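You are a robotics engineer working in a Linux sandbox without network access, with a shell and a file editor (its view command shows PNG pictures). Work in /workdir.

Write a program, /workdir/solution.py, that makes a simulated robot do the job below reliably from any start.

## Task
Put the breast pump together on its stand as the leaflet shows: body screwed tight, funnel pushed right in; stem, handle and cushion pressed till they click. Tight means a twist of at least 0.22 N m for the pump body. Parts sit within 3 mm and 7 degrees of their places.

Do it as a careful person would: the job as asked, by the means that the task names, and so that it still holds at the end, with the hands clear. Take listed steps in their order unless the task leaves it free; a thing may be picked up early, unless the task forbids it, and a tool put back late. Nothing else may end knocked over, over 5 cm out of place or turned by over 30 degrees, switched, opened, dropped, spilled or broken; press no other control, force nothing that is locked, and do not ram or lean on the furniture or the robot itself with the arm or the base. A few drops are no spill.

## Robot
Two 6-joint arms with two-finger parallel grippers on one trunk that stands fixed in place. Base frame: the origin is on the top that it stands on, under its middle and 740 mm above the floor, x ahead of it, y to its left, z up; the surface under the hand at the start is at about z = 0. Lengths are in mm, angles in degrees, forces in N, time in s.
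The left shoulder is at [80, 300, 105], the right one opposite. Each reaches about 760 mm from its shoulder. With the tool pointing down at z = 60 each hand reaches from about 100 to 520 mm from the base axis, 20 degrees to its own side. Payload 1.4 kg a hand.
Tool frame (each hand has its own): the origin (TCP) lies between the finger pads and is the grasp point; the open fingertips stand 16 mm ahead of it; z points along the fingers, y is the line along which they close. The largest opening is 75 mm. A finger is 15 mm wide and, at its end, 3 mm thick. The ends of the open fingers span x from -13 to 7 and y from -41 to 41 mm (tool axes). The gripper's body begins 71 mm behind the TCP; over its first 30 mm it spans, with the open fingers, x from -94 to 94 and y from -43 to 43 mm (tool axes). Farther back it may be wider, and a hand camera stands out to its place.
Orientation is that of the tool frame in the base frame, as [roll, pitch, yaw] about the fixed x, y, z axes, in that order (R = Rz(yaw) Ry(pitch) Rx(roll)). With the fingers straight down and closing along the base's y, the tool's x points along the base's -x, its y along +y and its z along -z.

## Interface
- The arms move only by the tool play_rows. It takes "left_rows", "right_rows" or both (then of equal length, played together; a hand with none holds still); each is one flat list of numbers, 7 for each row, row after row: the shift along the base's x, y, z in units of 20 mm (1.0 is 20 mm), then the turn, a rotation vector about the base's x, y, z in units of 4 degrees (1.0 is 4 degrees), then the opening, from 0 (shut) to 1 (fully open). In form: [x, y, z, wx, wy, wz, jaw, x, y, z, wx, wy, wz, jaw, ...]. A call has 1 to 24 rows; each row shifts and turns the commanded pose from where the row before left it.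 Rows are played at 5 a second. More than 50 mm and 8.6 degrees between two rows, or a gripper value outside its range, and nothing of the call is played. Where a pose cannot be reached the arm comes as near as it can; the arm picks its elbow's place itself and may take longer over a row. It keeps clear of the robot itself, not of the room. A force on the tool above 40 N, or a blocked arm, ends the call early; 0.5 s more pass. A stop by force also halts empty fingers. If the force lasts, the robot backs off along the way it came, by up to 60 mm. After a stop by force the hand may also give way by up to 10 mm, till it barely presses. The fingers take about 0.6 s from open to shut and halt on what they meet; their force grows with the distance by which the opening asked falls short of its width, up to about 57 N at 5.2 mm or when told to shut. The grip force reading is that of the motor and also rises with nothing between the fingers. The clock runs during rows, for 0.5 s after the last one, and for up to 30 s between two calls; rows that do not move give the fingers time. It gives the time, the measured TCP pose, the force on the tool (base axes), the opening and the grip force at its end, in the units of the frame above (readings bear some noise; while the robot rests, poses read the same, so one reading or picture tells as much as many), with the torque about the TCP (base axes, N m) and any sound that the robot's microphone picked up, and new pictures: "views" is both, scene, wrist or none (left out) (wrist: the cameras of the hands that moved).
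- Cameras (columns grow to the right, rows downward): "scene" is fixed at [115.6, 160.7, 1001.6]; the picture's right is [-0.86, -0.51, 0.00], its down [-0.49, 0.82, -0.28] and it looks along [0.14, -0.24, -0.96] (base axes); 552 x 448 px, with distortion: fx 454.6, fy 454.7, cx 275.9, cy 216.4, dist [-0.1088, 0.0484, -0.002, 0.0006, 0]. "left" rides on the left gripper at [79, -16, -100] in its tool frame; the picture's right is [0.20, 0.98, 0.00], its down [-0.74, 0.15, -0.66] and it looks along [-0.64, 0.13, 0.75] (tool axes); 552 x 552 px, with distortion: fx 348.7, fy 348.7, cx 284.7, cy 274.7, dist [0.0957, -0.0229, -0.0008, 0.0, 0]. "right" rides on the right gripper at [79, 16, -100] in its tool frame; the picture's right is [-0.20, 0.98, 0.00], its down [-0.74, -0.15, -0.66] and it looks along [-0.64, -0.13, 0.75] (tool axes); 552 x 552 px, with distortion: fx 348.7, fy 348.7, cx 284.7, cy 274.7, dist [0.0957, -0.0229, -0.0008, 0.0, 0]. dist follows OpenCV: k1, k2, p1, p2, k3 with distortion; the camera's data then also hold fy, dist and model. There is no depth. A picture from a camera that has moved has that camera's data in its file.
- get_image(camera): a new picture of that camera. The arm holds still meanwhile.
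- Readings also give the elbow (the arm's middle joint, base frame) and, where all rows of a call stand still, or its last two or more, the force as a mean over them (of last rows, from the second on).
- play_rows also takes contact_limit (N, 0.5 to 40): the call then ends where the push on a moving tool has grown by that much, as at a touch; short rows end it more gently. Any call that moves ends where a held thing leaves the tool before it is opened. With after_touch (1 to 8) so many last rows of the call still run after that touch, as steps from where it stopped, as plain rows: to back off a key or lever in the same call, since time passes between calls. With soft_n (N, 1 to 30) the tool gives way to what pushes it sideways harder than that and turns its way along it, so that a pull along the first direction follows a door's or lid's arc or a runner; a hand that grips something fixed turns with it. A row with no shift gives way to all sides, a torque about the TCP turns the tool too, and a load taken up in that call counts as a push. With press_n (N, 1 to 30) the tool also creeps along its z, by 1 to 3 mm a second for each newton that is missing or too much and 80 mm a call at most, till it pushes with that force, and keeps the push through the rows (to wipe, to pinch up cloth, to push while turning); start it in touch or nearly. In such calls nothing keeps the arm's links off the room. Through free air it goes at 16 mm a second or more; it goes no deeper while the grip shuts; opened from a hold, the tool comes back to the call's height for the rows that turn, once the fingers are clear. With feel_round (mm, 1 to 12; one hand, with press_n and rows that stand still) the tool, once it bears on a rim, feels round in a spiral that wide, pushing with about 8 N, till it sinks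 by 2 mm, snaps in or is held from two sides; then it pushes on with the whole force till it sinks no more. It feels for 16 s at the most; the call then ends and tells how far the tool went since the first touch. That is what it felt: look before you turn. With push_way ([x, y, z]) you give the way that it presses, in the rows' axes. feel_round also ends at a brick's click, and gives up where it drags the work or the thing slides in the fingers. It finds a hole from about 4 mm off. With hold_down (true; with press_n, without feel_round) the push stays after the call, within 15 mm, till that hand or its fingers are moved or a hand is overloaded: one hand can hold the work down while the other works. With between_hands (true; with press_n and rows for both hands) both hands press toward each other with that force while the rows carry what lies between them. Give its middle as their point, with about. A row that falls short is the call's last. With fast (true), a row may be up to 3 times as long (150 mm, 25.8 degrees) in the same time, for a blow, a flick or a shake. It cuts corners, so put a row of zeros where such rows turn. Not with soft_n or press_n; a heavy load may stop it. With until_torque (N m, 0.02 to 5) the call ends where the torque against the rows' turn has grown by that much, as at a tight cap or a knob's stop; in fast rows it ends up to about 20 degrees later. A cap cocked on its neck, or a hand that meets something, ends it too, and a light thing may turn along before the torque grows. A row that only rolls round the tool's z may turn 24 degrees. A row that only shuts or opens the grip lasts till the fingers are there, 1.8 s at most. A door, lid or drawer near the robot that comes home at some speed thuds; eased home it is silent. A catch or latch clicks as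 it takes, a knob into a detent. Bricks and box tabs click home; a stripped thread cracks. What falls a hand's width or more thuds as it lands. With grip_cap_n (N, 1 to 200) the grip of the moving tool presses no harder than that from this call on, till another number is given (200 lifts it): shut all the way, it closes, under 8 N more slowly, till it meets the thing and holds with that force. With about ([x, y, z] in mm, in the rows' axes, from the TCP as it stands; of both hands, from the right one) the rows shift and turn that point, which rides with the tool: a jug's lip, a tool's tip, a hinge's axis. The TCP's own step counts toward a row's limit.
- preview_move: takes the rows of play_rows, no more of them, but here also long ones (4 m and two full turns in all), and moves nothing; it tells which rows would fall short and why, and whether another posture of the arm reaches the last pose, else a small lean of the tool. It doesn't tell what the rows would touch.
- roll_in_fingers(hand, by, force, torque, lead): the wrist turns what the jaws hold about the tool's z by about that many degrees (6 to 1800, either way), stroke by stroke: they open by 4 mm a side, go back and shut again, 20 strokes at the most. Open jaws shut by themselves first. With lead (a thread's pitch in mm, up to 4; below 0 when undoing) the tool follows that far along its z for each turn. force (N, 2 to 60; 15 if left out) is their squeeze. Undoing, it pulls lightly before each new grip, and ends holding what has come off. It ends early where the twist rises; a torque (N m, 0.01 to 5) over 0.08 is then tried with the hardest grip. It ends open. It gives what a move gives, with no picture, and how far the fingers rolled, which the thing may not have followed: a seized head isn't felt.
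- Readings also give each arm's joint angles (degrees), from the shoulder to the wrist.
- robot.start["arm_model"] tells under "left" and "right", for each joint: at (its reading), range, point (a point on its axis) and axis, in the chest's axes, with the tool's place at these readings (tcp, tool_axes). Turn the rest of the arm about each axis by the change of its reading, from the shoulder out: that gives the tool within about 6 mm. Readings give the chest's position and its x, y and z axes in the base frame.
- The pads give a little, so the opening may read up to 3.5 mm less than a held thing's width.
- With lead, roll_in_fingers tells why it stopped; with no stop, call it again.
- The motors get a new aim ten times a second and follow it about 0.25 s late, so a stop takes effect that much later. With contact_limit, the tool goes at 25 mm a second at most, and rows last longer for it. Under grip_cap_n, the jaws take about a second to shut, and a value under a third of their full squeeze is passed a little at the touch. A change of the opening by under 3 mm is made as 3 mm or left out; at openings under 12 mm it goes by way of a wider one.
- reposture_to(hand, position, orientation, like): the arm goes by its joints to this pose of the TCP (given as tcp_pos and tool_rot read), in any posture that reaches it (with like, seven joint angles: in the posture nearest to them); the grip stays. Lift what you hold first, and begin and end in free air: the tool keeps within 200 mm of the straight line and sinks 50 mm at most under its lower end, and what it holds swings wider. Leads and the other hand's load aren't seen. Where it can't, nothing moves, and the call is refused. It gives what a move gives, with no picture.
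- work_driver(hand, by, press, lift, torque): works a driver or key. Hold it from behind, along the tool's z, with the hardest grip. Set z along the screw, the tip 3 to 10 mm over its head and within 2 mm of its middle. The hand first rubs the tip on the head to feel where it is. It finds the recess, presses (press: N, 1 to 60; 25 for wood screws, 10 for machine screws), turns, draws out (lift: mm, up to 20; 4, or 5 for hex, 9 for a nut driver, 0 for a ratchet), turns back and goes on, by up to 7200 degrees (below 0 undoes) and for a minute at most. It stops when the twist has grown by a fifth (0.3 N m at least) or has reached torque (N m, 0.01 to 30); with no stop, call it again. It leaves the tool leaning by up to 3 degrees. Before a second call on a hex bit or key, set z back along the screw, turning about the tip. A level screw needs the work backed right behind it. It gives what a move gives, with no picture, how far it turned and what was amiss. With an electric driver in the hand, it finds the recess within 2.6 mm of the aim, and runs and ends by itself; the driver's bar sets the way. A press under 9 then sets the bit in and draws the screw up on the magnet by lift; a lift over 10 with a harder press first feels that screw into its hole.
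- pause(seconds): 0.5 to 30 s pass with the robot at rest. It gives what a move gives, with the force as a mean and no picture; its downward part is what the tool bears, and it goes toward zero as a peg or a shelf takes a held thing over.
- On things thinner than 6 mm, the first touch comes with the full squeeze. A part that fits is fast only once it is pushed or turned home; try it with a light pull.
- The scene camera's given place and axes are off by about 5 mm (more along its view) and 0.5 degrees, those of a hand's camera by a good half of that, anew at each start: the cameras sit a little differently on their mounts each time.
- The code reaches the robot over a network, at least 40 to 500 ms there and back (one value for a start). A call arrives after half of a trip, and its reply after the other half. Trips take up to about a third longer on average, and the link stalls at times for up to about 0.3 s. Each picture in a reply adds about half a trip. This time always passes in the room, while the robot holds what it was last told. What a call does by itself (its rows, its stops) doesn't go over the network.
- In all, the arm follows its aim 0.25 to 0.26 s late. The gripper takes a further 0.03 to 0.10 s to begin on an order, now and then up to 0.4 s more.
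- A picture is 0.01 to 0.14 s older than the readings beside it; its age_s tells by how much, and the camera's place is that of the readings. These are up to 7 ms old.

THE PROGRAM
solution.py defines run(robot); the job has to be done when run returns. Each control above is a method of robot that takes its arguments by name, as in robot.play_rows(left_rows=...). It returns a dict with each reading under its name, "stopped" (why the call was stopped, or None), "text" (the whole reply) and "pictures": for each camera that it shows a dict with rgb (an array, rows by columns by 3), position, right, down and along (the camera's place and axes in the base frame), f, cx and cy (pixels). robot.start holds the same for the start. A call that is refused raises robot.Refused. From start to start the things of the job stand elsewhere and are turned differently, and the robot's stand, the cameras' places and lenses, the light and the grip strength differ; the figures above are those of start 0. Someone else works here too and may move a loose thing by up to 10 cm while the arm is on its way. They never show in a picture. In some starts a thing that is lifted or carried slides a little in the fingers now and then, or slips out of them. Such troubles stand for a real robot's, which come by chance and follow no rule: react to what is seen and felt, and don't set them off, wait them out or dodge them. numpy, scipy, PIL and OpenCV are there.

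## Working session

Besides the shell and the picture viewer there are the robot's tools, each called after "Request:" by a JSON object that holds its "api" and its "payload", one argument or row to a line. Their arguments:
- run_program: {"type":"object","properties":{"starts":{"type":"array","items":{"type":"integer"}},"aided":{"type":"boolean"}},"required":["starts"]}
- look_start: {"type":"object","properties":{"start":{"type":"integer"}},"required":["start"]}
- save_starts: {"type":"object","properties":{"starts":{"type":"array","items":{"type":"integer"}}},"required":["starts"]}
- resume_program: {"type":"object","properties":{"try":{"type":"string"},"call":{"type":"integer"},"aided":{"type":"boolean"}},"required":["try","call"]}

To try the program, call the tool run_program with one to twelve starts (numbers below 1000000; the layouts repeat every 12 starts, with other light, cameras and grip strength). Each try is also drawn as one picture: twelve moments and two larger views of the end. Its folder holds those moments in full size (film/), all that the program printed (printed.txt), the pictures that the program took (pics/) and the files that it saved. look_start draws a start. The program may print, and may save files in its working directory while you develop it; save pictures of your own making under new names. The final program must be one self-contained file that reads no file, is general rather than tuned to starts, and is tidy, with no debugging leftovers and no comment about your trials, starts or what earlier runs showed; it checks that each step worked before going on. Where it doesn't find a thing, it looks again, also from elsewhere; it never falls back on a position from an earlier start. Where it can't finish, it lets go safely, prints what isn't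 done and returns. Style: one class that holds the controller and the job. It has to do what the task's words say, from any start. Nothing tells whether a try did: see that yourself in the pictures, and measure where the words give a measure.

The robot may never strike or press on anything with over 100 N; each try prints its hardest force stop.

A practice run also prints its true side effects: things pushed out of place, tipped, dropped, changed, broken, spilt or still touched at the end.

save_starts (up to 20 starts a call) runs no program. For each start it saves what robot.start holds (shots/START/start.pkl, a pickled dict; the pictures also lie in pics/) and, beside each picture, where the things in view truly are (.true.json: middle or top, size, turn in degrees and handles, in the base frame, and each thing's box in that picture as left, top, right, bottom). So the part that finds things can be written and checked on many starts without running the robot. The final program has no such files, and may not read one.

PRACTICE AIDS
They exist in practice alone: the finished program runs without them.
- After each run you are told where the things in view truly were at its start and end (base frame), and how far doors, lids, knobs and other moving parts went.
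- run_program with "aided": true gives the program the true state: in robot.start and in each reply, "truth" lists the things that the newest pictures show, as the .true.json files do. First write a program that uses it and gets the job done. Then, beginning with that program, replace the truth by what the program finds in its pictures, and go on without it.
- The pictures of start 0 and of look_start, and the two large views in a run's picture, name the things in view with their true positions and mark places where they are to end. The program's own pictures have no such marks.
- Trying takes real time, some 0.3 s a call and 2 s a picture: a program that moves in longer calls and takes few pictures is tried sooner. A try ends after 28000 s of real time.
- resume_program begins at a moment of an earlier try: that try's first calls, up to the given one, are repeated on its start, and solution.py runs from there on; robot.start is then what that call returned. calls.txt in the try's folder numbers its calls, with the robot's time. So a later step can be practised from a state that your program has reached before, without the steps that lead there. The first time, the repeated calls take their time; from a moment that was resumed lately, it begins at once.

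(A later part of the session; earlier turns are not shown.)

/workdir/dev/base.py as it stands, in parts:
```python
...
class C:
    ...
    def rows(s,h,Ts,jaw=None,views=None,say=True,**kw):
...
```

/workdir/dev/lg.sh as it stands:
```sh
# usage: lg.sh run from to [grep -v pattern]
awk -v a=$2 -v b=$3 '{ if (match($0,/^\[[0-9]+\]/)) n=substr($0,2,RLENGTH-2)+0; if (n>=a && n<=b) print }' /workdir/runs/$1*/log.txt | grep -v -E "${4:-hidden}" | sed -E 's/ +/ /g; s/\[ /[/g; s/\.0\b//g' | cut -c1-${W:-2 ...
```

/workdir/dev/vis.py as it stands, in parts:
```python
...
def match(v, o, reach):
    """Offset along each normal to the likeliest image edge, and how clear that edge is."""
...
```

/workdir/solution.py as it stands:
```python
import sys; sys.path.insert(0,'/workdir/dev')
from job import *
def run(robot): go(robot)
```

```bash
cd /workdir; W=160 sh dev/lg.sh 077_start212 89 119 "tray q"; W=160 sh dev/lg.sh 077_start208 83 100 "tray q";  W=160 sh dev/lg.sh 077_start208 155 182 "tray q"; for n in 204 205 206 207 209 210 211 213 214 215; do grep "in body" runs/077_start$n/log.txt | cut -c1-80; done
```

```text
[89] left body q0.68 s0.96 sur1 [0.1 0.5 -1.4 -1.2 0.5 -0. ] d152 r0.8 e[1.2 1.3 -2.1] t0
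[91] left stand hidden
[91] left bottle hidden
[91] left valve hidden
[91] left body q0.67 s0.96 sur1 [-0.1 -0.1 0.4 -0.3 0.1 -0.3] d153 r0.5 e[3.4 1.1 1.6] t0
[93] left stand hidden
[93] left bottle hidden
[93] left valve q0.72 s0.72 sur2 [-0.5 0.5 -0. 1.1 0.7 -0.5] d226 r1.4 e[1.9 0.8 1. ] t0
[93] left body q0.71 s0.96 sur0 [-0. -0. 0.3 -0.2 0.2 -0.1] d153 r0.3 e[5.1 2. 2.5] t0
[96] right stand hidden
[96] right bottle q0.48 s0.56 sur2 [-0. -0.3 0. -0.6 -1. -0.7] d220 r0.6 e[1.2 0.3 1.7] t0
[96] right bottle q0.51 s0.52 sur2 [-0.5 -2.4 -0.3 -1.4 -0. -0.5] d220 r3.5 e[1.2 0.3 1.7] t0
[96] right bottle q0.61 s0.54 sur2 [1.2 0.4 -2.1 -5.8 2.5 -1.3] d220 r5.7 e[1.2 0.3 1.7] t0
[96] right valve q0.73 s0.73 sur0 [0.6 -0. -0.2 0.5 -1.5 0.1] d215 r-1.8 e[2.8 4.9 0.8] t0
[96] right body q0.65 s0.87 sur6 [0.7 0.4 1. 2.1 -0. -0.5] d218 r-0.6 e[3.8 0.8 1.1] t1
[100] left stand hidden
[100] left bottle hidden
[100] left valve hidden
[100] left body q0.70 s0.96 sur1 [-0.1 -0. 0.3 -0.6 0.4 -0.4] d153 r0.8 e[2.3 1.7 2.1] t1
[101] right stand hidden
[101] right bottle q0.62 s0.56 sur1 [0.2 0.1 1.1 -1.9 0.7 -0.8] d223 r2.1 e[3. 3.4 1.8] t0
[101] right valve q0.72 s0.42 sur0 [-0.4 -0.1 -0.1 -0. -0. -0.1] d215 r0.2 e[3.5 4.2 1.1] t0
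[101] right body q0.71 s0.88 sur1 [-0.2 0.1 -0.2 0.6 1. -0.2] d218 r-1.4 e[2.3 1.6 2.1] t1
[104] left stand hidden
[104] left bottle hidden
[104] left valve hidden
[104] left body q0.64 s0.96 sur1 [-0.1 -0.2 0.1 -0.4 0.3 -0.4] d153 r0.8 e[2.5 1.1 0.8] t1
[105] right stand hidden
[105] right bottle q0.65 s0.58 sur5 [-0.3 1.6 2.4 -1.9 1. -1.3] d224 r1.3 e[2.3 5. 1.6] t1
[105] right valve hidden
[105] right body q0.63 s0.88 sur9 [-0.9 0.7 0.5 1.1 1.8 0.3] d217 r-3 e[2.6 1.1 0.9] t1
[105] in body 6 [2.1 12.5 1.5] F [-0.8 0.8 9.5] gap 48.5
[110] left stand hidden
[110] left bottle hidden
[110] left valve hidden
[110] left body q0.64 s0.96 sur1 [-0.2 -0.2 0.1 -0.2 0.2 -0.4] d153 r0.7 e[2.4 1. 1.4] t1
[111] right stand hidden
[111] right bottle q0.62 s0.56 sur1 [0.9 -0.2 -1.9 -1.4 0.6 -0.5] d224 r1.5 e[4.1 3.5 1.4] t0
[111] right valve q0.73 s0.38 sur0 [-0. -0.1 -0.1 -0. -0.3 0.1] d216 r-0.3 e[4. 4.4 0.9] t0
[111] right body q0.71 s0.87 sur1 [0. -0.2 -0.3 0.6 0.5 -0.2] d219 r-0.7 e[2.4 1. 1.4] t1
[116] left stand hidden
[116] left bottle hidden
[116] left valve hidden
[116] left body q0.66 s0.96 sur1 [-0.2 -0.2 0.1 -0.1 0.2 -0.3] d153 r0.6 e[2.6 1.2 0.5] t1
[117] right stand hidden
[117] right bottle q0.67 s0.58 sur4 [-0.1 1.6 1. -1.7 0.7 -1.1] d224 r0.8 e[3.6 5.2 1.4] t1
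[117] right valve hidden
[117] right body q0.62 s0.87 sur6 [-0.6 0.3 0.2 0.8 1.2 0.7] d217 r-1.8 e[2.6 1.2 0.6] t1
[117] in body 6 [1.9 12.6 1.4] F [-3.9 5.5 6.4] gap 48.5
[83] left stand hidden
[83] left bottle hidden
[83] left valve hidden
[83] left body q0.60 s0.96 sur1 [-0.1 -0.1 0.8 0. -0.1 -0.1] d153 r0.1 e[1. -0.7 -0.3] t0
[85] left stand hidden
[85] left bottle hidden
[85] left valve q0.74 s0.73 sur3 [-0.9 0.1 -0. 0.5 1.1 -0.8] d224 r1.7 e[-2. 0.5 -0.4] t0
[85] left body q0.62 s0.96 sur0 [-0. 0. 0.4 -0. -0. -0. ] d153 r-0 e[1.4 0.8 0.1] t0
[88] right stand hidden
[88] right bottle q0.48 s0.51 sur2 [0.3 0.6 -0.1 -1.7 0.4 -0.1] d222 r0.8 e[-2.6 0.6 0.3] t0
[88] right bottle q0.44 s0.52 sur1 [-0. -0.6 -0.4 -1.1 -1.2 -0.6] d222 r2.2 e[-2.6 0.6 0.3] t0
[88] right bottle q0.62 s0.51 sur1 [-0.6 1.1 2.8 -6.4 -4.6 -0.8] d222 r6.7 e[-2.6 0.6 0.3] t0
[88] right valve q0.74 s0.74 sur0 [0.6 0.6 0.6 0.7 -0.2 -0.1] d219 r-1 e[-0.2 6.2 -0.5] t0
[88] right body q0.54 s0.87 sur2 [-0.4 -0.3 -0.5 0.3 -1.8 1. ] d220 r1.3 e[1.2 0.3 -1.5] t0
[93] left stand hidden
[93] left bottle hidden
[93] left valve hidden
[93] left body q0.63 s0.96 sur1 [-0. 0.1 0.5 -0.6 0.3 -0.3] d153 r0.6 e[-0.4 -0.7 -0.4] t1
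[94] right stand hidden
[94] right bottle q0.58 s0.55 sur1 [-0.5 0.6 -3.3 -1.2 -0.9 -0.3] d227 r0.9 e[-0.6 5.6 -0.1] t0
[94] right valve q0.73 s0.34 sur0 [0. -0.1 0.1 0.2 -0. 0. ] d218 r-0.1 e[-0.1 5.3 -0.8] t0
[94] right body q0.56 s0.87 sur2 [0.1 -0.1 0.6 -0.4 -1.4 -0.1] d220 r1.5 e[-0.4 -0.7 -0.4] t1
[98] left stand hidden
[98] left bottle hidden
[98] left valve hidden
[98] left body q0.62 s0.93 sur1 [-0.1 -0. 0.2 -0.3 0.2 -0.3] d153 r0.5 e[-0.8 -0. -1.4] t2
[99] right stand hidden
[99] right bottle q0.58 s0.54 sur5 [-0.8 1.2 -0.6 -1.3 -1. -1.4] d227 r0.8 e[-0.2 6.1 0.9] t0
[99] right valve hidden
[99] right body q0.43 s0.86 sur5 [-0.6 0.9 0.7 0.3 0.8 0.2] d219 r-1.6 e[-0.9 -0.1 -1.4] t2
[99] right body q0.52 s0.85 sur1 [-0.6 0.3 -0.1 -1.7 -1.9 1.4] d219 r2.1 e[-0.9 -0.1 -1.4] t2
[99] in body 6 [4.9 11.8 1.5] F [0.4 1.7 9.3] gap 48.5
[155] TROUBLE the body does not go in [('mount', 2007), ('put_in', 1964), ('insert', 1691)]
[159] scene stand q0.69 s0.68 sur7 [0.5 -0.5 -0.6 -2.3 -6.4 1.4] d1088 r-4.6 e[0.9 7. -0.1] t0
[161] left stand hidden
[161] left bottle hidden
[161] left valve hidden
[161] left body q0.62 s0.96 sur0 [-0.2 -0.1 -0.1 0. -0.2 -0.2] d152 r0.1 e[0.7 0.8 0.1] t2
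[163] left stand hidden
[163] left bottle hidden
[163] left valve q0.76 s0.83 sur9 [0.1 -1.1 -0.5 4.7 -3.4 -1.1] d221 r-0.9 e[2.6 4.8 -1. ] t0
[163] left body q0.63 s0.96 sur0 [-0.1 -0. -0.2 -0.1 -0. -0.2] d152 r0.2 e[1.9 1.6 0.4] t2
[166] right stand hidden
[166] right bottle q0.52 s0.58 sur5 [1. 0.1 0.2 -1.2 -1. 1.2] d219 r1.6 e[-0.1 2.8 -0.7] t0
[166] right valve q0.67 s0.67 sur1 [0.5 -0.4 -0.1 0.2 -0.2 0.5] d216 r-0.3 e[-0.4 0.8 -0.9] t0
[166] right body q0.59 s0.84 sur2 [-0.3 -0. -0.2 0.8 -0.1 -0.8] d234 r-0.9 e[1.1 1.2 0.4] t3
[171] left stand hidden
[171] left bottle hidden
[171] left valve hidden
[171] left body q0.63 s0.96 sur0 [-0. 0.1 -0. -0.3 0.1 -0.2] d152 r0.3 e[1.1 1.4 -0.5] t2
[172] right stand hidden
[172] right bottle q0.51 s0.59 sur2 [0.5 -0.2 0.2 -1.3 -0.3 0.1] d219 r1.7 e[-0.6 2.5 -0.4] t0
[172] right valve q0.74 s0.44 sur0 [-0.1 -0. 0. 0.2 0.2 0.2] d216 r0 e[-0.5 0.9 -0.7] t0
[172] right body q0.61 s0.83 sur1 [-0.3 -0.1 0.1 0.4 0.2 -0.3] d229 r-0.6 e[1.1 1.4 -0.5] t2
[178] left stand hidden
[178] left bottle hidden
[178] left valve hidden
[178] left body q0.60 s0.96 sur1 [0.1 0.1 0. -0.4 0.2 -0.2] d152 r0.4 e[0.8 1.7 -0.9] t2
[179] right stand hidden
[179] right bottle q0.53 s0.54 sur4 [0.9 -0.8 -1.4 -1.7 -0.4 0.7] d219 r2.6 e[-0.6 1.6 -1.4] t2
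[179] right valve hidden
[179] right body q0.58 s0.78 sur3 [-0.5 0.3 0.5 0.8 0.7 -0.4] d227 r-1.5 e[0.8 1.7 -0.9] t2
[179] in body 6 [0.5 6.3 0.3] F [0.3 -0.8 5.6] gap 48.5
[182] left bottle hidden
[182] left body q0.60 s0.83 sur2 [1.4 -0.9 -0.5 -1. -0.2 -0.6] d175 r0.9 e[-0. -1.3 -0. ] t0
[182] PLACE body [True] [2. 6. 2.] true [309, 157, 142] z[95, 189] t0 y-162 err [0.7 0.5 -0.4] t0.7 y-161
[98] in body 6 [0.1 6.1 0.1] F [ 3.4 -2.1  2.9] gap 47.8
[97] in body 6 [0.5 5.9 0.2] F [ 0.6 -2.2  1.2] gap 47.9
[100] in body 6 [0.6 5.  0.1] F [ 1.4 -2.4  1. ] gap 48.6
[112] in body 6 [1.6 5.8 0.2] F [-1.2  1.4  2.7] gap 48.3
[99] in body 6 [0.4 6.2 0.3] F [ 1.9 -3.7  2.5] gap 47.9
[135] in body 6 [0.5 6.3 0.2] F [1.1 0.3 0.8] gap 48.6
[100] in body 6 [0.8 6.4 0.4] F [ 2.5 -0.4  1. ] gap 48.6
[113] in body 6 [0.2 5.9 0.2] F [ 1.9 -2.6  3. ] gap 48.6
[95] in body 6 [0.6 6.  0.2] F [ 2.6 -1.3  1.7] gap 48.6
[109] in body 6 [1.2 5.9 0.1] F [ 2.4 -0.7  2.5] gap 48.3
```

```bash
cd /workdir; cat > dev/wide.py <<'E'
import re,glob,sys,collections
import numpy as np
pat=re.compile(r'\[(\d+)\]\s+(\w+)\s+([a-z ]+?) q([\d.]+) s([\d.]+) sur(\d+) \[(.*?)\] d(\d+) r(-?[\d.]+)(?: e\[(.*?)\] t(\d+))?')
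tot=collections.Counter(); rows=collections.defaultdict(list)
for run in sys.argv[1:]:
  for f in sorted(glob.glob(f'runs/{run}_*/log.txt')):
    L=[m.groups() for l in open(f) for m in [pat.match(l)] if m]
    i=0
    while i<len(L):
        j=i
        while j+1<len(L) and L[j+1][:3]==L[i][:3]: j+=1
        g=L[i:j+1]; tot[g[0][2]]+=1
        q0,s0=float(g[0][3]),int(g[0][5])
        if len(g)>1 and q0>=.4 and s0<25 and float(g[-1][3])>=max(.48,q0+.1) and g[0][9]:
            nxt=[x for x in L[j+1:j+30] if x[2]==g[0][2] and x[9]]
            rows[g[0][2]].append((f[5:-8],g[0][0],g[0][1],q0,g[-1][3],g[-1][6],g[-1][8],g[0][9],nxt[0][9] if nxt else '',nxt[0][0] if nxt else ''))
        i=j+1
for n,r in rows.items():
    print('==',n,len(r),'of',tot[n])
    for x in r[:14]: print(re.sub(' +',' ',' | '.join(map(str,x))))
E
python3 dev/wide.py 058 061 077
```

```text
== bottle 13 of 972
058_start80 | 66 | right | 0.46 | 0.56 | -4.5 -4.8 0.1 1. -0.4 2.8 | 4.7 | 0.6 -0.8 0.8 | 6.9 2.7 1.3 | 77
058_start80 | 78 | right | 0.47 | 0.57 | -2.4 -1.8 0.4 -0.3 2. 0.1 | 4.3 | 0.2 0.6 2.2 | 2.5 1.7 2.3 | 87
058_start80 | 100 | right | 0.45 | 0.57 | -3.8 -2.3 -0.3 -1.1 -0.1 0.8 | 4.6 | 1.3 -0.1 -0.2 | 2.9 1.4 0.6 | 124
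058_start80 | 161 | right | 0.48 | 0.67 | 1.2 0.4 -1.2 -6.2 1.4 -2.1 | 6.0 | 0. -1.1 1.3 | 0.6 2. 1.2 | 171
061_start100 | 94 | right | 0.43 | 0.53 | -0.8 0.8 0.3 -6.1 -6.3 -0.3 | 7.4 | 0.3 0.4 -0.9 | 1. -0.3 0.1 | 244
061_start102 | 82 | right | 0.47 | 0.58 | -1.7 3.4 -2.4 -7.6 -3.2 0.6 | 4.7 | -1. -1.8 0.2 | 2.8 4.3 0.5 | 86
061_start102 | 114 | right | 0.45 | 0.58 | 2. -3.8 -1. -0.3 0.2 1.8 | 3.9 | 0.5 -1.2 0.4 | 0.4 -1.4 1. | 121
061_start92 | 514 | right | 0.4 | 0.50 | -0.8 0. -1. -9.8 8. -0.3 | 10.7 | 0.7 -2.2 1.5 | | 
061_start94 | 32 | right | 0.46 | 0.63 | -1.3 0.3 -0.7 -3. -2.2 -0.6 | 2.8 | 2.2 -2.2 -0.1 | 0.5 -1.6 0.5 | 36
061_start98 | 84 | right | 0.43 | 0.59 | -0.7 -4.4 1.3 -0.5 -0.5 3.3 | 4.2 | -0.2 2.1 -1.1 | 0.5 1.8 -0.7 | 90
061_start98 | 90 | right | 0.42 | 0.61 | 0. -4. 0.8 -0.7 0.1 1.4 | 4.3 | 0.5 1.8 -0.7 | 0.4 1.9 -0.3 | 94
077_start208 | 88 | right | 0.48 | 0.62 | -0.6 1.1 2.8 -6.4 -4.6 -0.8 | 6.7 | -2.6 0.6 0.3 | -0.6 5.6 -0.1 | 94
077_start212 | 96 | right | 0.48 | 0.61 | 1.2 0.4 -2.1 -5.8 2.5 -1.3 | 5.7 | 1.2 0.3 1.7 | 3. 3.4 1.8 | 101
== valve 1 of 521
058_start80 | 78 | right | 0.46 | 0.56 | 0.1 -1.7 0.1 1.9 -0.2 -0.7 | 0.4 | 0.1 0.1 -0. | -0.2 2.2 -2.8 | 87
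== funnel 22 of 739
058_start80 | 525 | left | 0.48 | 0.63 | 0.7 0.9 0.2 -3.5 3. -1.8 | -4.0 | 1.3 0.1 0.9 | -0. -0.5 4. | 549
058_start85 | 399 | left | 0.48 | 0.61 | 0.4 1.2 0.4 -4.4 1.3 -1.9 | -3.9 | -4.6 -0.6 -0.6 | -3. -0.6 0.6 | 426
058_start88 | 554 | left | 0.47 | 0.62 | -0.3 1.6 0.2 -4.6 -1.5 -1. | -3.7 | 1. 0.9 -0.9 | -2.5 -1.9 1.3 | 578
058_start90 | 524 | left | 0.4 | 0.64 | -4.1 -1.9 0. 6.1 -1.6 -6.3 | 8.1 | 2.5 3.8 -1.4 | | 
061_start100 | 402 | left | 0.44 | 0.54 | -0.3 1.5 0.4 -3.8 -0.5 -1.5 | -2.6 | 2.6 1.7 -1.4 | 2.8 2.2 -0.9 | 407
061_start101 | 383 | left | 0.46 | 0.56 | -1. 1.5 0.1 -3.5 0.4 -1.4 | -2.8 | 0.4 -1.4 0.5 | 0.4 0.4 -0. | 386
061_start102 | 542 | right | 0.47 | 0.69 | -0.1 -1. -0.5 -1.2 -3.1 -5.4 | -6.2 | 1.6 -2.7 -0.8 | 1.6 -6.2 -2.3 | 545
061_start103 | 474 | left | 0.45 | 0.55 | -0.2 1.5 1.3 -5.6 -3.4 0.4 | -5.5 | 2.4 -2.7 -0.4 | 2. -3.3 -0.4 | 479
061_start103 | 480 | left | 0.45 | 0.56 | -0.6 1.3 1. -5.4 -2.9 -0.4 | -5.0 | 1.9 -3.3 -0.4 | 2.5 -3. -0.4 | 484
061_start92 | 448 | left | 0.47 | 0.58 | -0.6 0.6 2.1 -5.9 -0.7 0.6 | -5.4 | 4.8 -0.6 1.7 | 4.2 -0.4 2. | 455
061_start95 | 408 | left | 0.46 | 0.58 | -0.3 1.5 0.3 -4. 0.2 -1.1 | -2.8 | 3.6 -1.7 -1.6 | 2.5 -1.8 1.8 | 432
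061_start96 | 424 | left | 0.44 | 0.54 | 0.6 2.2 -0.1 -4.8 2. -1.5 | -3.7 | -1.8 -3.2 -0.1 | -3.2 -3.4 2.6 | 450
061_start97 | 534 | left | 0.47 | 0.57 | 0.3 1.8 0.2 -4.7 1.8 -1.6 | -3.7 | -1.6 0.7 -0.3 | 0.4 1.9 0.5 | 559
061_start97 | 577 | left | 0.47 | 0.69 | -0. -0.8 0.2 -6.8 1.1 -0.7 | -7.6 | -0.1 0.9 -0.4 | -1.8 3.5 0.5 | 580
== cushion 15 of 482
058_start80 | 559 | right | 0.45 | 0.71 | -0.6 0.3 0.4 -2. -1.1 1.3 | -2.1 | -2.6 1.3 0. | -2.6 2. 5.4 | 563
058_start81 | 493 | left | 0.43 | 0.63 | -0.7 3.6 -1.1 -3.5 1.9 -2.1 | -3.7 | 2.4 3.5 -0.1 | 2.9 5.3 -0.5 | 497
058_start82 | 498 | left | 0.45 | 0.57 | -0.5 -1.8 -0.1 1.2 -0.9 0.6 | 0.4 | 2.6 0.2 -1. | 2.3 2.4 0.1 | 512
058_start83 | 559 | left | 0.47 | 0.57 | -1.7 -1.2 -0. 1.3 0.4 -0.4 | 0.2 | 1.9 -0.7 -2.5 | 3.7 1. -1.2 | 572
058_start86 | 500 | left | 0.44 | 0.54 | -0. -1. 0.1 0.7 1. 0.5 | -0.1 | 6.1 1.4 -2.3 | 4.8 1.7 -1.9 | 505
058_start86 | 506 | left | 0.47 | 0.58 | -1.1 -1.4 -0. 0.9 0.4 0.4 | 0.0 | 4.9 1.6 -1.8 | 5.5 2.2 -1.1 | 520
058_start87 | 454 | left | 0.45 | 0.56 | -2.7 0.6 -0.1 0.1 -0.5 0.8 | 0.0 | 0.8 2.4 -0.6 | 1.2 1.3 -1.1 | 465
061_start102 | 676 | left | 0.43 | 0.58 | 5.3 0.1 1.1 -3.6 2.9 3.7 | -4.2 | 2.5 -4.3 0.9 | 2.8 -9.3 1.5 | 710
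061_start92 | 448 | left | 0.44 | 0.55 | 2.5 0.6 -1.1 0.1 3.1 -1.4 | -1.8 | 3.9 -0.3 1.3 | 5.5 1.7 2. | 455
061_start96 | 478 | right | 0.45 | 0.59 | -4. 1.7 -1.3 -1.9 -3.4 0.9 | -2.2 | 0.5 -1.4 0.8 | -1.2 -2.5 -0.9 | 479
061_start97 | 587 | left | 0.41 | 0.52 | -2.1 -1.8 0. 2.1 0.5 -0.4 | 0.5 | -0.9 2. -1.3 | -2.2 -1.7 0.3 | 600
077_start209 | 509 | left | 0.43 | 0.54 | -1.2 -1.2 0. 0.9 0.5 0.6 | 0.1 | -3.1 2.8 -0.1 | -3.8 3. -0.5 | 521
077_start213 | 519 | left | 0.42 | 0.54 | -1.4 1.5 -0.1 -5.4 -5.2 -7.7 | 2.8 | 16. 11.6 -11.5 | 3.2 -9.1 -1.1 | 546
077_start215 | 481 | left | 0.47 | 0.59 | -1.5 -1.8 0.5 1. -2.6 1.7 | 1.9 | 1.4 -1.2 -1.7 | 1.6 -3.7 -2.8 | 487
== stem 33 of 476
058_start81 | 357 | left | 0.44 | 0.57 | -0.3 2. 0. 2.6 0.7 -1.2 | 3.6 | 3.4 1.3 -1.4 | 4.5 -0.3 -3.3 | 358
058_start81 | 403 | right | 0.45 | 0.57 | -0.1 0.7 -0.4 -2.9 2.4 -1. | 3.8 | 3.5 1.9 -1.7 | | 
058_start83 | 417 | right | 0.43 | 0.66 | -1.3 2.8 0. -5.2 -2. -1.4 | -0.0 | 5.5 -1.5 -2.9 | 3. -1.2 -2.5 | 427
058_start84 | 316 | right | 0.47 | 0.64 | -0.7 0.2 -0. 1.5 2.8 -1.4 | 3.6 | -0.6 0.1 -1.5 | 0.9 1. -2.3 | 317
058_start84 | 324 | right | 0.42 | 0.58 | -0.3 -0.2 -0. 1.6 2.7 -1.4 | 3.5 | -0.4 -0.2 -1.3 | 1.1 1.4 0.7 | 336
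058_start85 | 311 | right | 0.46 | 0.64 | -0.3 -0.1 -0.1 1. 3.3 -1.4 | 3.8 | -4.2 -0.3 -0.3 | -2.6 1. -1.2 | 312
058_start87 | 310 | right | 0.47 | 0.58 | 0.1 0.4 -0.1 3. 0.7 -1.3 | 3.4 | 0.4 1.5 -0.9 | 1.5 2.9 -1.6 | 311
058_start89 | 296 | right | 0.48 | 0.65 | -0.7 0.5 -0.1 1.4 2.9 -1.7 | 3.8 | -1.8 1.9 -1.4 | -0.3 2.8 -2.4 | 297
061_start100 | 317 | left | 0.43 | 0.63 | -0.2 -0. 0. 2.9 1.4 -1.5 | 3.6 | 2.3 1.4 -1.4 | 4. 0.6 -3.3 | 318
061_start100 | 366 | right | 0.42 | 0.60 | -0.5 0. -1.3 -5. 2.6 -1. | 5.8 | 3.7 1.4 -1.4 | | 
061_start101 | 305 | right | 0.46 | 0.60 | -0.3 0.1 -0.2 1.3 2.5 -1.2 | 3.1 | 1.7 -2.3 -1.2 | 2.2 -0.2 0.2 | 317
061_start103 | 333 | left | 0.48 | 0.66 | -0.1 0.2 0.1 2.8 1.6 -1.3 | 3.6 | 2.4 -1. -1.1 | 4. -1.5 -1.9 | 334
061_start105 | 321 | left | 0.4 | 0.53 | 0. -0. 0. 4. 1.3 -1. | 4.4 | 1.9 -2. -1.7 | 3.3 -3.6 -2.3 | 322
061_start92 | 321 | right | 0.45 | 0.58 | 0.2 0. -0.2 0.5 2.9 -1.3 | 3.1 | 5.3 1.5 0.4 | 6.4 2.4 -0.4 | 322
== body 2 of 2584
058_start88 | 249 | right | 0.45 | 0.60 | -3.7 3.8 -1.4 4.2 5.3 -4.9 | -7.4 | 3.9 13.4 0.1 | 0.1 -1.7 -0.1 | 256
077_start208 | 112 | right | 0.45 | 0.56 | -0.2 -1.1 1.1 0. -2. 1.2 | 2.3 | 0. 0.2 -1.2 | 0.7 0.7 1. | 117
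== handle 5 of 707
058_start89 | 374 | left | 0.47 | 0.61 | -1. -0.1 -4.9 -0.1 -0.8 0.4 | 2.2 | -3.4 3.2 -1.4 | -1.7 1.7 -0.9 | 378
061_start94 | 429 | left | 0.43 | 0.53 | -2.7 -0.8 -1.7 0.4 -3.4 -1.5 | 4.2 | 2.1 -1.2 -0.9 | 2.2 -1.3 -0.9 | 431
061_start97 | 524 | left | 0.42 | 0.57 | -1.1 -0.4 -7.2 -0.7 0.2 0.8 | 1.6 | -1.4 2.4 -1. | 0.8 -0.1 -0.3 | 529
061_start97 | 603 | left | 0.41 | 0.53 | 0.2 -1.1 5.6 7.5 1.6 -0.8 | -7.3 | -3.5 -5.7 0.5 | -1.1 0.3 -0.3 | 606
077_start215 | 518 | left | 0.41 | 0.54 | -0.8 0.6 -1.9 -2.6 -11. -2.4 | 11.0 | -3.6 0.7 -1.7 | 5.4 -5.4 -3.3 | 521
== diaphragm 1 of 566
077_start210 | 350 | left | 0.44 | 0.62 | 0.4 -0.1 -0.2 0.6 -0. 0.2 | 0.1 | 2.4 0.4 -2.9 | 2.5 0.8 -2.6 | 351
```

```bash
cd /workdir; ls dev | tail -n +80 | tr '\n' ' '; cat dev/rel3.py; grep -l -i "cushion" runs/0[0-5]*/solution.py | head -40 | tr '\n' ' '; python3 dev/rel3.py 077 061 058
```

```text
s1.py s2.py sag.py shapefit.py shapes.py slid.py src_061 src_066 src_077 src_old1 stiff.py strokes.py sum.sh t1.py thr.py tr.py tw.py v1.py vis.py wide.py x1.py x_drop.py x_wedge.py # rel3.py: load on the hand before the cushion's release
import pickle,numpy as np,sys,glob,re
sys.path.insert(0,'/workdir/dev')
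from harness import *
for run in sorted(sum([glob.glob(f'/workdir/runs/{r}*') for r in sys.argv[1:]],[])):
  try:
    C=pickle.load(open(run+'/calls.pkl','rb')); log=open(run+'/log.txt').read()
    n0=int(re.search(r'\[(\d+)\] in cushion',log)[1]); h=re.findall(r'GRASP cushion (\w+) cost \S+ lean (\d+)',log)[0]; lean=h[1]; h=h[0]
    off=int(re.search(r'\[(\d+)\]',log)[1]); off=int(open(run+'/calls.txt').read().split('\n')[-2].split()[0])-len(C)+1
  except Exception as e: continue
  k=next((n for n in range(n0-off,len(C)) if C[n][0]=='play_rows' and h+'_rows' in C[n][1] and C[n][1][h+'_rows'][-1]>0.5),None)
  if k is None or C[k-1][0]!='play_rows': continue
  L,M=C[k-1][2],C[k][2]; F=np.mean([C[j][2][h+'_ft_force'] for j in (k-1,k-2) if C[j][0]=='play_rows'],0); f0,f1,f2=[truth_of(x,'funnel') for x in (C[n0-off][2],L,M)]; c2=truth_of(M,'cushion')
  t=(f"pump moved {norm(np.subtract(f1['centre'],f0['centre'])):.0f} tilt {f0['tilt']}>{f1['tilt']}>{f2['tilt']} c{c2['tilt']}" if f0 and f1 and f2 and c2 else '')
  print(run[-12:],h[0],'n',k-n0+off,'Fz %.1f'%F[2],'drop %.1f'%(L[h+'_tcp_pos'][2]-M[h+'_tcp_pos'][2]),'dt %.1f'%(M['time']-L['time']),t)
runs/004_start1/solution.py runs/006_start2/solution.py runs/006_start8/solution.py runs/006_start9/solution.py runs/021_start0/solution.py runs/028_start6/solution.py runs/029_start6/solution.py runs/030_start6/solution.py runs/036_start19/solution.py runs/040_start47/solution.py runs/043_start47/solution.py runs/044_start47/solution.py runs/046_start62/solution.py runs/047_start62/solution.py runs/048_start62/solution.py runs/049_start62/solution.py runs/053_start77/solution.py runs/054_start77/solution.py runs/055_start77/solution.py runs/056_start77/solution.py runs/057_start77/solution.py runs/059_start92/solution.py runs/059_start93/solution.py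 /058_start80 r n 9 Fz 3.6 drop 6.0 dt 1.8 pump moved 4 tilt 57>57>58 c58
/058_start81 r n 9 Fz 5.4 drop 4.6 dt 1.8 pump moved 3 tilt 56>56>55 c55
/058_start82 r n 9 Fz 3.3 drop -0.6 dt 2.4 pump moved 3 tilt 56>56>57 c57
/058_start83 r n 8 Fz 2.1 drop -0.6 dt 2.0 pump moved 3 tilt 55>56>58 c58
/058_start84 r n 7 Fz 3.2 drop -1.0 dt 2.1 pump moved 4 tilt 57>57>57 c57
/058_start85 r n 9 Fz 6.7 drop 7.3 dt 1.6 pump moved 3 tilt 57>57>58 c58
/058_start86 r n 9 Fz 6.5 drop 8.3 dt 1.7 pump moved 2 tilt 57>57>57 c57
/058_start87 r n 6 Fz 2.6 drop 2.8 dt 1.8 pump moved 3 tilt 57>57>57 c57
/058_start88 r n 9 Fz 4.7 drop -2.4 dt 2.1 pump moved 3 tilt 56>57>57 c57
/058_start89 r n 9 Fz 6.9 drop 9.1 dt 1.7 pump moved 4 tilt 57>57>57 c57
/058_start90 l n 6 Fz 3.5 drop -3.2 dt 2.0 pump moved 3 tilt 55>57>58 c57
/058_start91 r n 9 Fz 5.3 drop 7.5 dt 1.6 pump moved 4 tilt 56>56>58 c58
061_start100 r n 9 Fz 5.2 drop 5.7 dt 1.9 pump moved 4 tilt 56>56>58 c57
061_start101 r n 9 Fz 7.2 drop 6.3 dt 1.6 pump moved 4 tilt 57>57>58 c58
061_start102 l n 9 Fz 6.2 drop 5.4 dt 1.6 pump moved 5 tilt 55>56>58 c51
061_start103 r n 9 Fz 5.2 drop 7.9 dt 1.6 pump moved 5 tilt 57>56>57 c57
061_start105 r n 8 Fz 5.0 drop 5.1 dt 1.7 pump moved 4 tilt 56>56>57 c57
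/061_start92 r n 8 Fz 1.2 drop 4.8 dt 1.6 pump moved 3 tilt 56>57>58 c57
/061_start94 r n 9 Fz 2.8 drop -1.1 dt 2.0 pump moved 5 tilt 56>56>58 c58
/061_start95 r n 9 Fz 6.2 drop -0.9 dt 2.4 pump moved 4 tilt 56>56>58 c58
/061_start96 r n 9 Fz 3.3 drop -0.6 dt 2.2 pump moved 4 tilt 57>56>58 c58
/061_start97 r n 8 Fz 4.6 drop 6.4 dt 1.9 pump moved 4 tilt 57>57>58 c58
/061_start98 r n 9 Fz 4.2 drop 6.1 dt 1.7 pump moved 4 tilt 57>56>58 c58
/061_start99 r n 7 Fz 5.3 drop 2.4 dt 1.8 pump moved 2 tilt 58>57>58 c58
077_start204 r n 9 Fz 5.8 drop -0.3 dt 2.0 pump moved 2 tilt 58>57>58 c58
077_start205 r n 8 Fz 3.5 drop 5.2 dt 1.6 pump moved 4 tilt 57>57>58 c58
077_start206 r n 9 Fz 6.7 drop 6.9 dt 1.6 pump moved 4 tilt 57>56>58 c58
077_start207 r n 3 Fz 1.1 drop 0.1 dt 1.9 pump moved 2 tilt 57>57>58 c58
077_start208 r n 9 Fz 4.0 drop -1.3 dt 2.1 pump moved 6 tilt 57>57>58 c50
077_start209 r n 7 Fz 6.4 drop 5.8 dt 1.8 pump moved 2 tilt 57>57>57 c57
077_start210 l n 8 Fz 6.6 drop 7.3 dt 1.6 pump moved 3 tilt 57>57>58 c58
077_start211 r n 9 Fz 3.0 drop 6.6 dt 1.6 pump moved 5 tilt 56>56>58 c58
077_start212 r n 8 Fz 3.4 drop 4.5 dt 1.7 pump moved 4 tilt 57>57>58 c58
077_start213 r n 4 Fz 0.2 drop 0.9 dt 1.6 pump moved 5 tilt 57>57>58 c166
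077_start214 r n 9 Fz 3.7 drop 4.2 dt 1.7 pump moved 4 tilt 56>56>57 c57
077_start215 r n 9 Fz 2.7 drop 6.2 dt 1.8 pump moved 5 tilt 58>56>57 c57
```

```bash
cd /workdir; for r in 006_start2 021_start0 028_start6 029_start6 030_start6 036_start19 043_start47 044_start47 047_start62 049_start62 054_start77 055_start77 056_start77 057_start77; do echo "=== $r $(wc -l < runs/$r/solution.py)"; grep -v "^import\|^from" runs/$r/solution.py | head -24 | cut -c1-210; done | head -190
```

```text
=== 006_start2 17
def run(robot):
    c=C(robot); tr={t['name']:np.array(t['centre']) for t in robot.start['truth']}
    rng=np.random.default_rng(1)
    for h in SIDE: c.joint(h,pose(tool(0,35),(300,300*SIDE[h],220)),say=False)
    for h,targets in (('left',[(tr['pump body']+tr['milk collecting bottle'])/2]*2+[tr['pump stand']]),('right',[(tr['pump funnel']+tr['funnel cushion'])/2]*2+[tr['pump stand'],(tr['pump funnel']+tr['pump stand
        k=0
        while k<22:
            P=targets[rng.integers(len(targets))]
            R=tool(radial(h,P)+rng.uniform(-50,50),rng.uniform(0,50),rng.uniform(-40,40))
            ray=np.array([0,-0.35,1.]); ray/=np.linalg.norm(ray)
            T=pose(R,P-R@(CAM[h][:3,3]+CAM[h][:3,:3]@ray*rng.uniform(200,290)))
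            if margin(ik(h,T))<5 or T[2,3]<140 or (T@CAM[h])[2,3]<150 or T[0,3]>420 or T[0,3]<130: continue
            c.over(h,T,z=170,views='wrist',say=False); k+=1
        c.over(h,pose(tool(0,35),(300,300*SIDE[h],220)),say=False)
    c.save()
=== 021_start0 18
def f(s):
    for name in ('handle','funnel','cushion'):
        g=s.choose_grip(name); h=g.hand; o=OTHER[h]; s.say(name,h,g.cost,angle_between(g.pose[:3,2],-UP))
        s.pick(name,g); s.state(h,name,'held')
        spin=s.hover(h,name); s.ck(); p=PARTS[name]; d=p.depth
        s.push(h,name,spin,np.arange(d,-3,-4.),5); s.show('bottle','body',name)
        way=-s.where(name)[:3,2]; holder=None
        if name!='handle':
            hold=s.choose_hold(o,way*(-1,-1,1)); H=s.where('handle')@hold.pose; s.say('hold',hold.cost,heading(H[:3,2]),angle_between(H[:3,2],-UP),heading(way))
            s.reach_for('handle',hold,30*UP); s.set_opening(o,0,grip_cap_n=200); holder=o; H=s.where(o); s.say('holder gap',s.arms[o].gap); s.show('bottle','body',name); s.ck()
        s.press(h,s.where(h),way,(5,10,14,18,22,25),holder); s.show('stand','bottle','body',name)
        s.ease_off({h:s.tool_for(h,name,spin,0),**({o:H} if holder else {})}); s.state(h,name)
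        s.let_go(h,name); s.look(h,name)
        if holder: s.set_opening(o,75); s.move(o,rise(30)@s.where(o))
        s.rest(h); s.rest(OTHER[h]); s.show('stand','bottle','body',name); s.ck()
def run(robot): go(robot,f,'/workdir/runs/020_start0/ck480.pkl')
=== 028_start6 12
class J(Job):
    def let_go(s,*a):
        s.show('funnel','cushion'); s.ck('before let go')
        super().let_go(*a); s.show('funnel','cushion'); s.look('left','funnel','cushion'); s.ck('let go')
    def press(s,*a,**k):
        s.show('funnel','cushion'); s.ck('before press')
        r=super().press(*a,**k); s.show('funnel','cushion'); return r
def f(s):
    s.mount('cushion'); s.show(); s.ck()
def run(robot): go(robot,'/workdir/runs/027_start6/ck463.pkl',f,J)
=== 029_start6 13
def f(s):
    name='cushion'; h='left'; s.rest('right'); s.inspect(h,name); grip=s.choose_grip(name)
    s.grasp(name,grip,35); a=s.arms[h]
    def shot():
        s.call('get_image',camera=h); t=truth_of(s.last,name); s.say(s.where(h)[:3,3],'gap',a.gap,t['centre'],t['tilt'],t['foot_top_z'])
    shot()
    for k in range(3): s.set_opening(h,0); shot()
    T=s.where(h)
    for z in (3,6,10,15,20,25,30,40,60):
        s.move(h,rise(z)@T); shot()
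def run(robot): go(robot,'/workdir/runs/027_start6/ck463.pkl',f)
=== 030_start6 12
class J(Job):
    def let_go(s,*a):
        s.show('funnel','cushion'); s.ck('before let go')
        super().let_go(*a); s.show('funnel','cushion'); s.look('left','funnel','cushion'); s.ck('let go')
    def press(s,*a,**k):
        s.show('funnel','cushion'); s.ck('before press')
        r=super().press(*a,**k); s.show('funnel','cushion'); return r
def f(s):
    s.mount('cushion'); s.show(); s.ck()
def run(robot): go(robot,'/workdir/runs/027_start6/ck463.pkl',f,J)
=== 036_start19 5
def f(s):
    s.mount('cushion'); s.note_step('cushion')
def run(robot): go(robot,'/workdir/runs/031_start19/ck481.pkl',f)
=== 043_start47 7
def f(s):
    for n in 'funnel cushion straighten'.split():
        s.attempt(s.mount,n) if n in PARTS else s.attempt(getattr(s,n))
    s.withdraw()
def run(robot): go(robot, ck='/workdir/runs/039_start47/ck397.pkl', f=f)
=== 044_start47 7
def f(s):
    for n in 'funnel cushion straighten'.split():
        s.attempt(s.mount,n) if n in PARTS else s.attempt(getattr(s,n))
    s.withdraw()
def run(robot): go(robot, ck='/workdir/runs/039_start47/ck397.pkl', f=f)
=== 047_start62 22
def f(s):
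    name='cushion'
    s.glance()
    for sq,wait in ((7,0),(7,4),(10,0),(14,0),(20,0)):
        PARTS[name].squeeze=sq
        grip=s.choose_grip(name); h=grip.hand; arm=s.arms[h]
        s.look(h,name) if sq!=7 or wait else s.examine(h,name)
        grip=s.choose_grip(name)
        s.grasp(name,grip,35)
        T=s.where(h); o=[]
        def st(): t=truth_of(s.last,name); o.append(f"{s.where(h)[2,3]-T[2,3]:.0f}:{arm.gap}/{s.last[h+'_finger_force']}/z{t['centre'][2] if t else '?'}")
        st()
        for k in range(wait): s.play({h:[arm.aim]*4}); st()
        for z in (3,6,9): s.move(h,rise(z)@T,3); st()
        for k in range(2): s.play({h:[arm.aim]*4}); st()
        s.picture(h); st()
        s.move(h,rise(1)@T,3); st()
        s.say('SQ',sq,*o)
        s.draw_back(h,35*UP); s.unsettle(name)
def run(robot): go(robot, ck='/workdir/runs/045_start62/ck403.pkl', f=f)
=== 049_start62 25
def f(s):
    name='cushion'
    s.glance()
    for i,(sq,step) in enumerate(((8,3),(10,3),(8,30),(10,30),(14,3),(7,3))):
      try:
        s.glance()
        PARTS[name].squeeze=sq
        grip=s.choose_grip(name); h=grip.hand; arm=s.arms[h]
        s.look(h,name) if i else s.examine(h,name)
        grip=s.choose_grip(name)
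        s.grasp(name,grip,35)
        T=s.where(h); o=[]
        def st(): t=truth_of(s.last,name); o.append(f"{s.where(h)[2,3]-T[2,3]:.0f}:{arm.gap}/{s.last.get(h+'_finger_force')}/z{t['centre'][2] if t else '?'}")
        st()
        for z in ((9,12,15,18,21,25,30,35) if step==3 else (35,)): s.move(h,rise(z)@T,3); st()
        for k in range(3): s.play({h:[arm.aim]*4}); st()
        s.picture(h); st()
        s.settle(h,rise(20)@T); st()
        s.move(h,rise(2)@T,3); st()
        s.say('SQ',sq,*o)
        s.draw_back(h,35*UP); s.unsettle(name)
      except Trouble: s.withdraw()
def run(robot): go(robot, ck='/workdir/runs/045_start62/ck403.pkl', f=f)
=== 054_start77 13
def f(s):
    hand='right'; T=s.where(hand); way=-s.seat('cushion')[:3,2]; s.heard=''
    holder,held_at=s.holder,s.where(s.holder)
    for force in (8,12,16,19,22,24,26,28,30):
        paths={hand:[s.bearing(hand,T,way,force)]*2}
        q=s.solve(holder,shift(0.3*force*brace(way))@held_at)
        paths[holder]=[q+s.arms[holder].trim+joint_give(holder,q,force*brace(way))]*2
        ok=s.play(paths); rel(s,f'F{force}')
        if s.heard or not ok: break
    s.ease_off({hand:T,holder:held_at}); s.let_go(hand,'funnel',-30*way); rel(s,'free')
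def run(robot): go(robot, ck='/workdir/runs/053_start77/ck468.pkl', f=f)
=== 055_start77 14
def f(s):
    hand='right'; T=s.where(hand); way=-s.seat('cushion')[:3,2]; s.heard=''
    holder,held_at=s.holder,s.where(s.holder)
    T=T@shift((0,-3.8,-1)); s.move(hand,T,1); s.settle(hand,T); rel(s,'centred')
    for force in (4,8,12,16,19,22,24,26,28,30):
        paths={hand:[s.bearing(hand,T,way,force)]*2}
        q=s.solve(holder,shift(0.3*force*brace(way))@held_at)
        paths[holder]=[q+s.arms[holder].trim+joint_give(holder,q,force*brace(way))]*2
        ok=s.play(paths); rel(s,f'F{force}')
        if s.heard or not ok: break
    s.ease_off({hand:T,holder:held_at}); s.let_go(hand,'funnel',-30*way); rel(s,'free')
def run(robot): go(robot, ck='/workdir/runs/053_start77/ck468.pkl', f=f)
=== 056_start77 11
class E(Job):
    def play(s,paths,**o):
        r=super().play(paths,**o); f=caller()
        if f.f_code.co_name=='press': rel(s,f"F{f.f_locals['force']}")
        return r
def f(s):
    hand='right'; T=s.where(hand); way=-s.seat('cushion')[:3,2]; s.heard=''
    s.let_go(hand,'funnel',-30*way); rel(s,'free'); s.poke('cushion'); rel(s,'poked')
def run(robot): go(robot, ck='/workdir/runs/053_start77/ck468.pkl', f=f, cls=E)
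=== 057_start77 5
PARTS['cushion'].push=0; PARTS['cushion'].short=6
def f(s): s.mount('cushion'); s.withdraw()
def run(robot): go(robot, ck='/workdir/runs/052_start77/ck424.pkl', f=f, cls=E)
```

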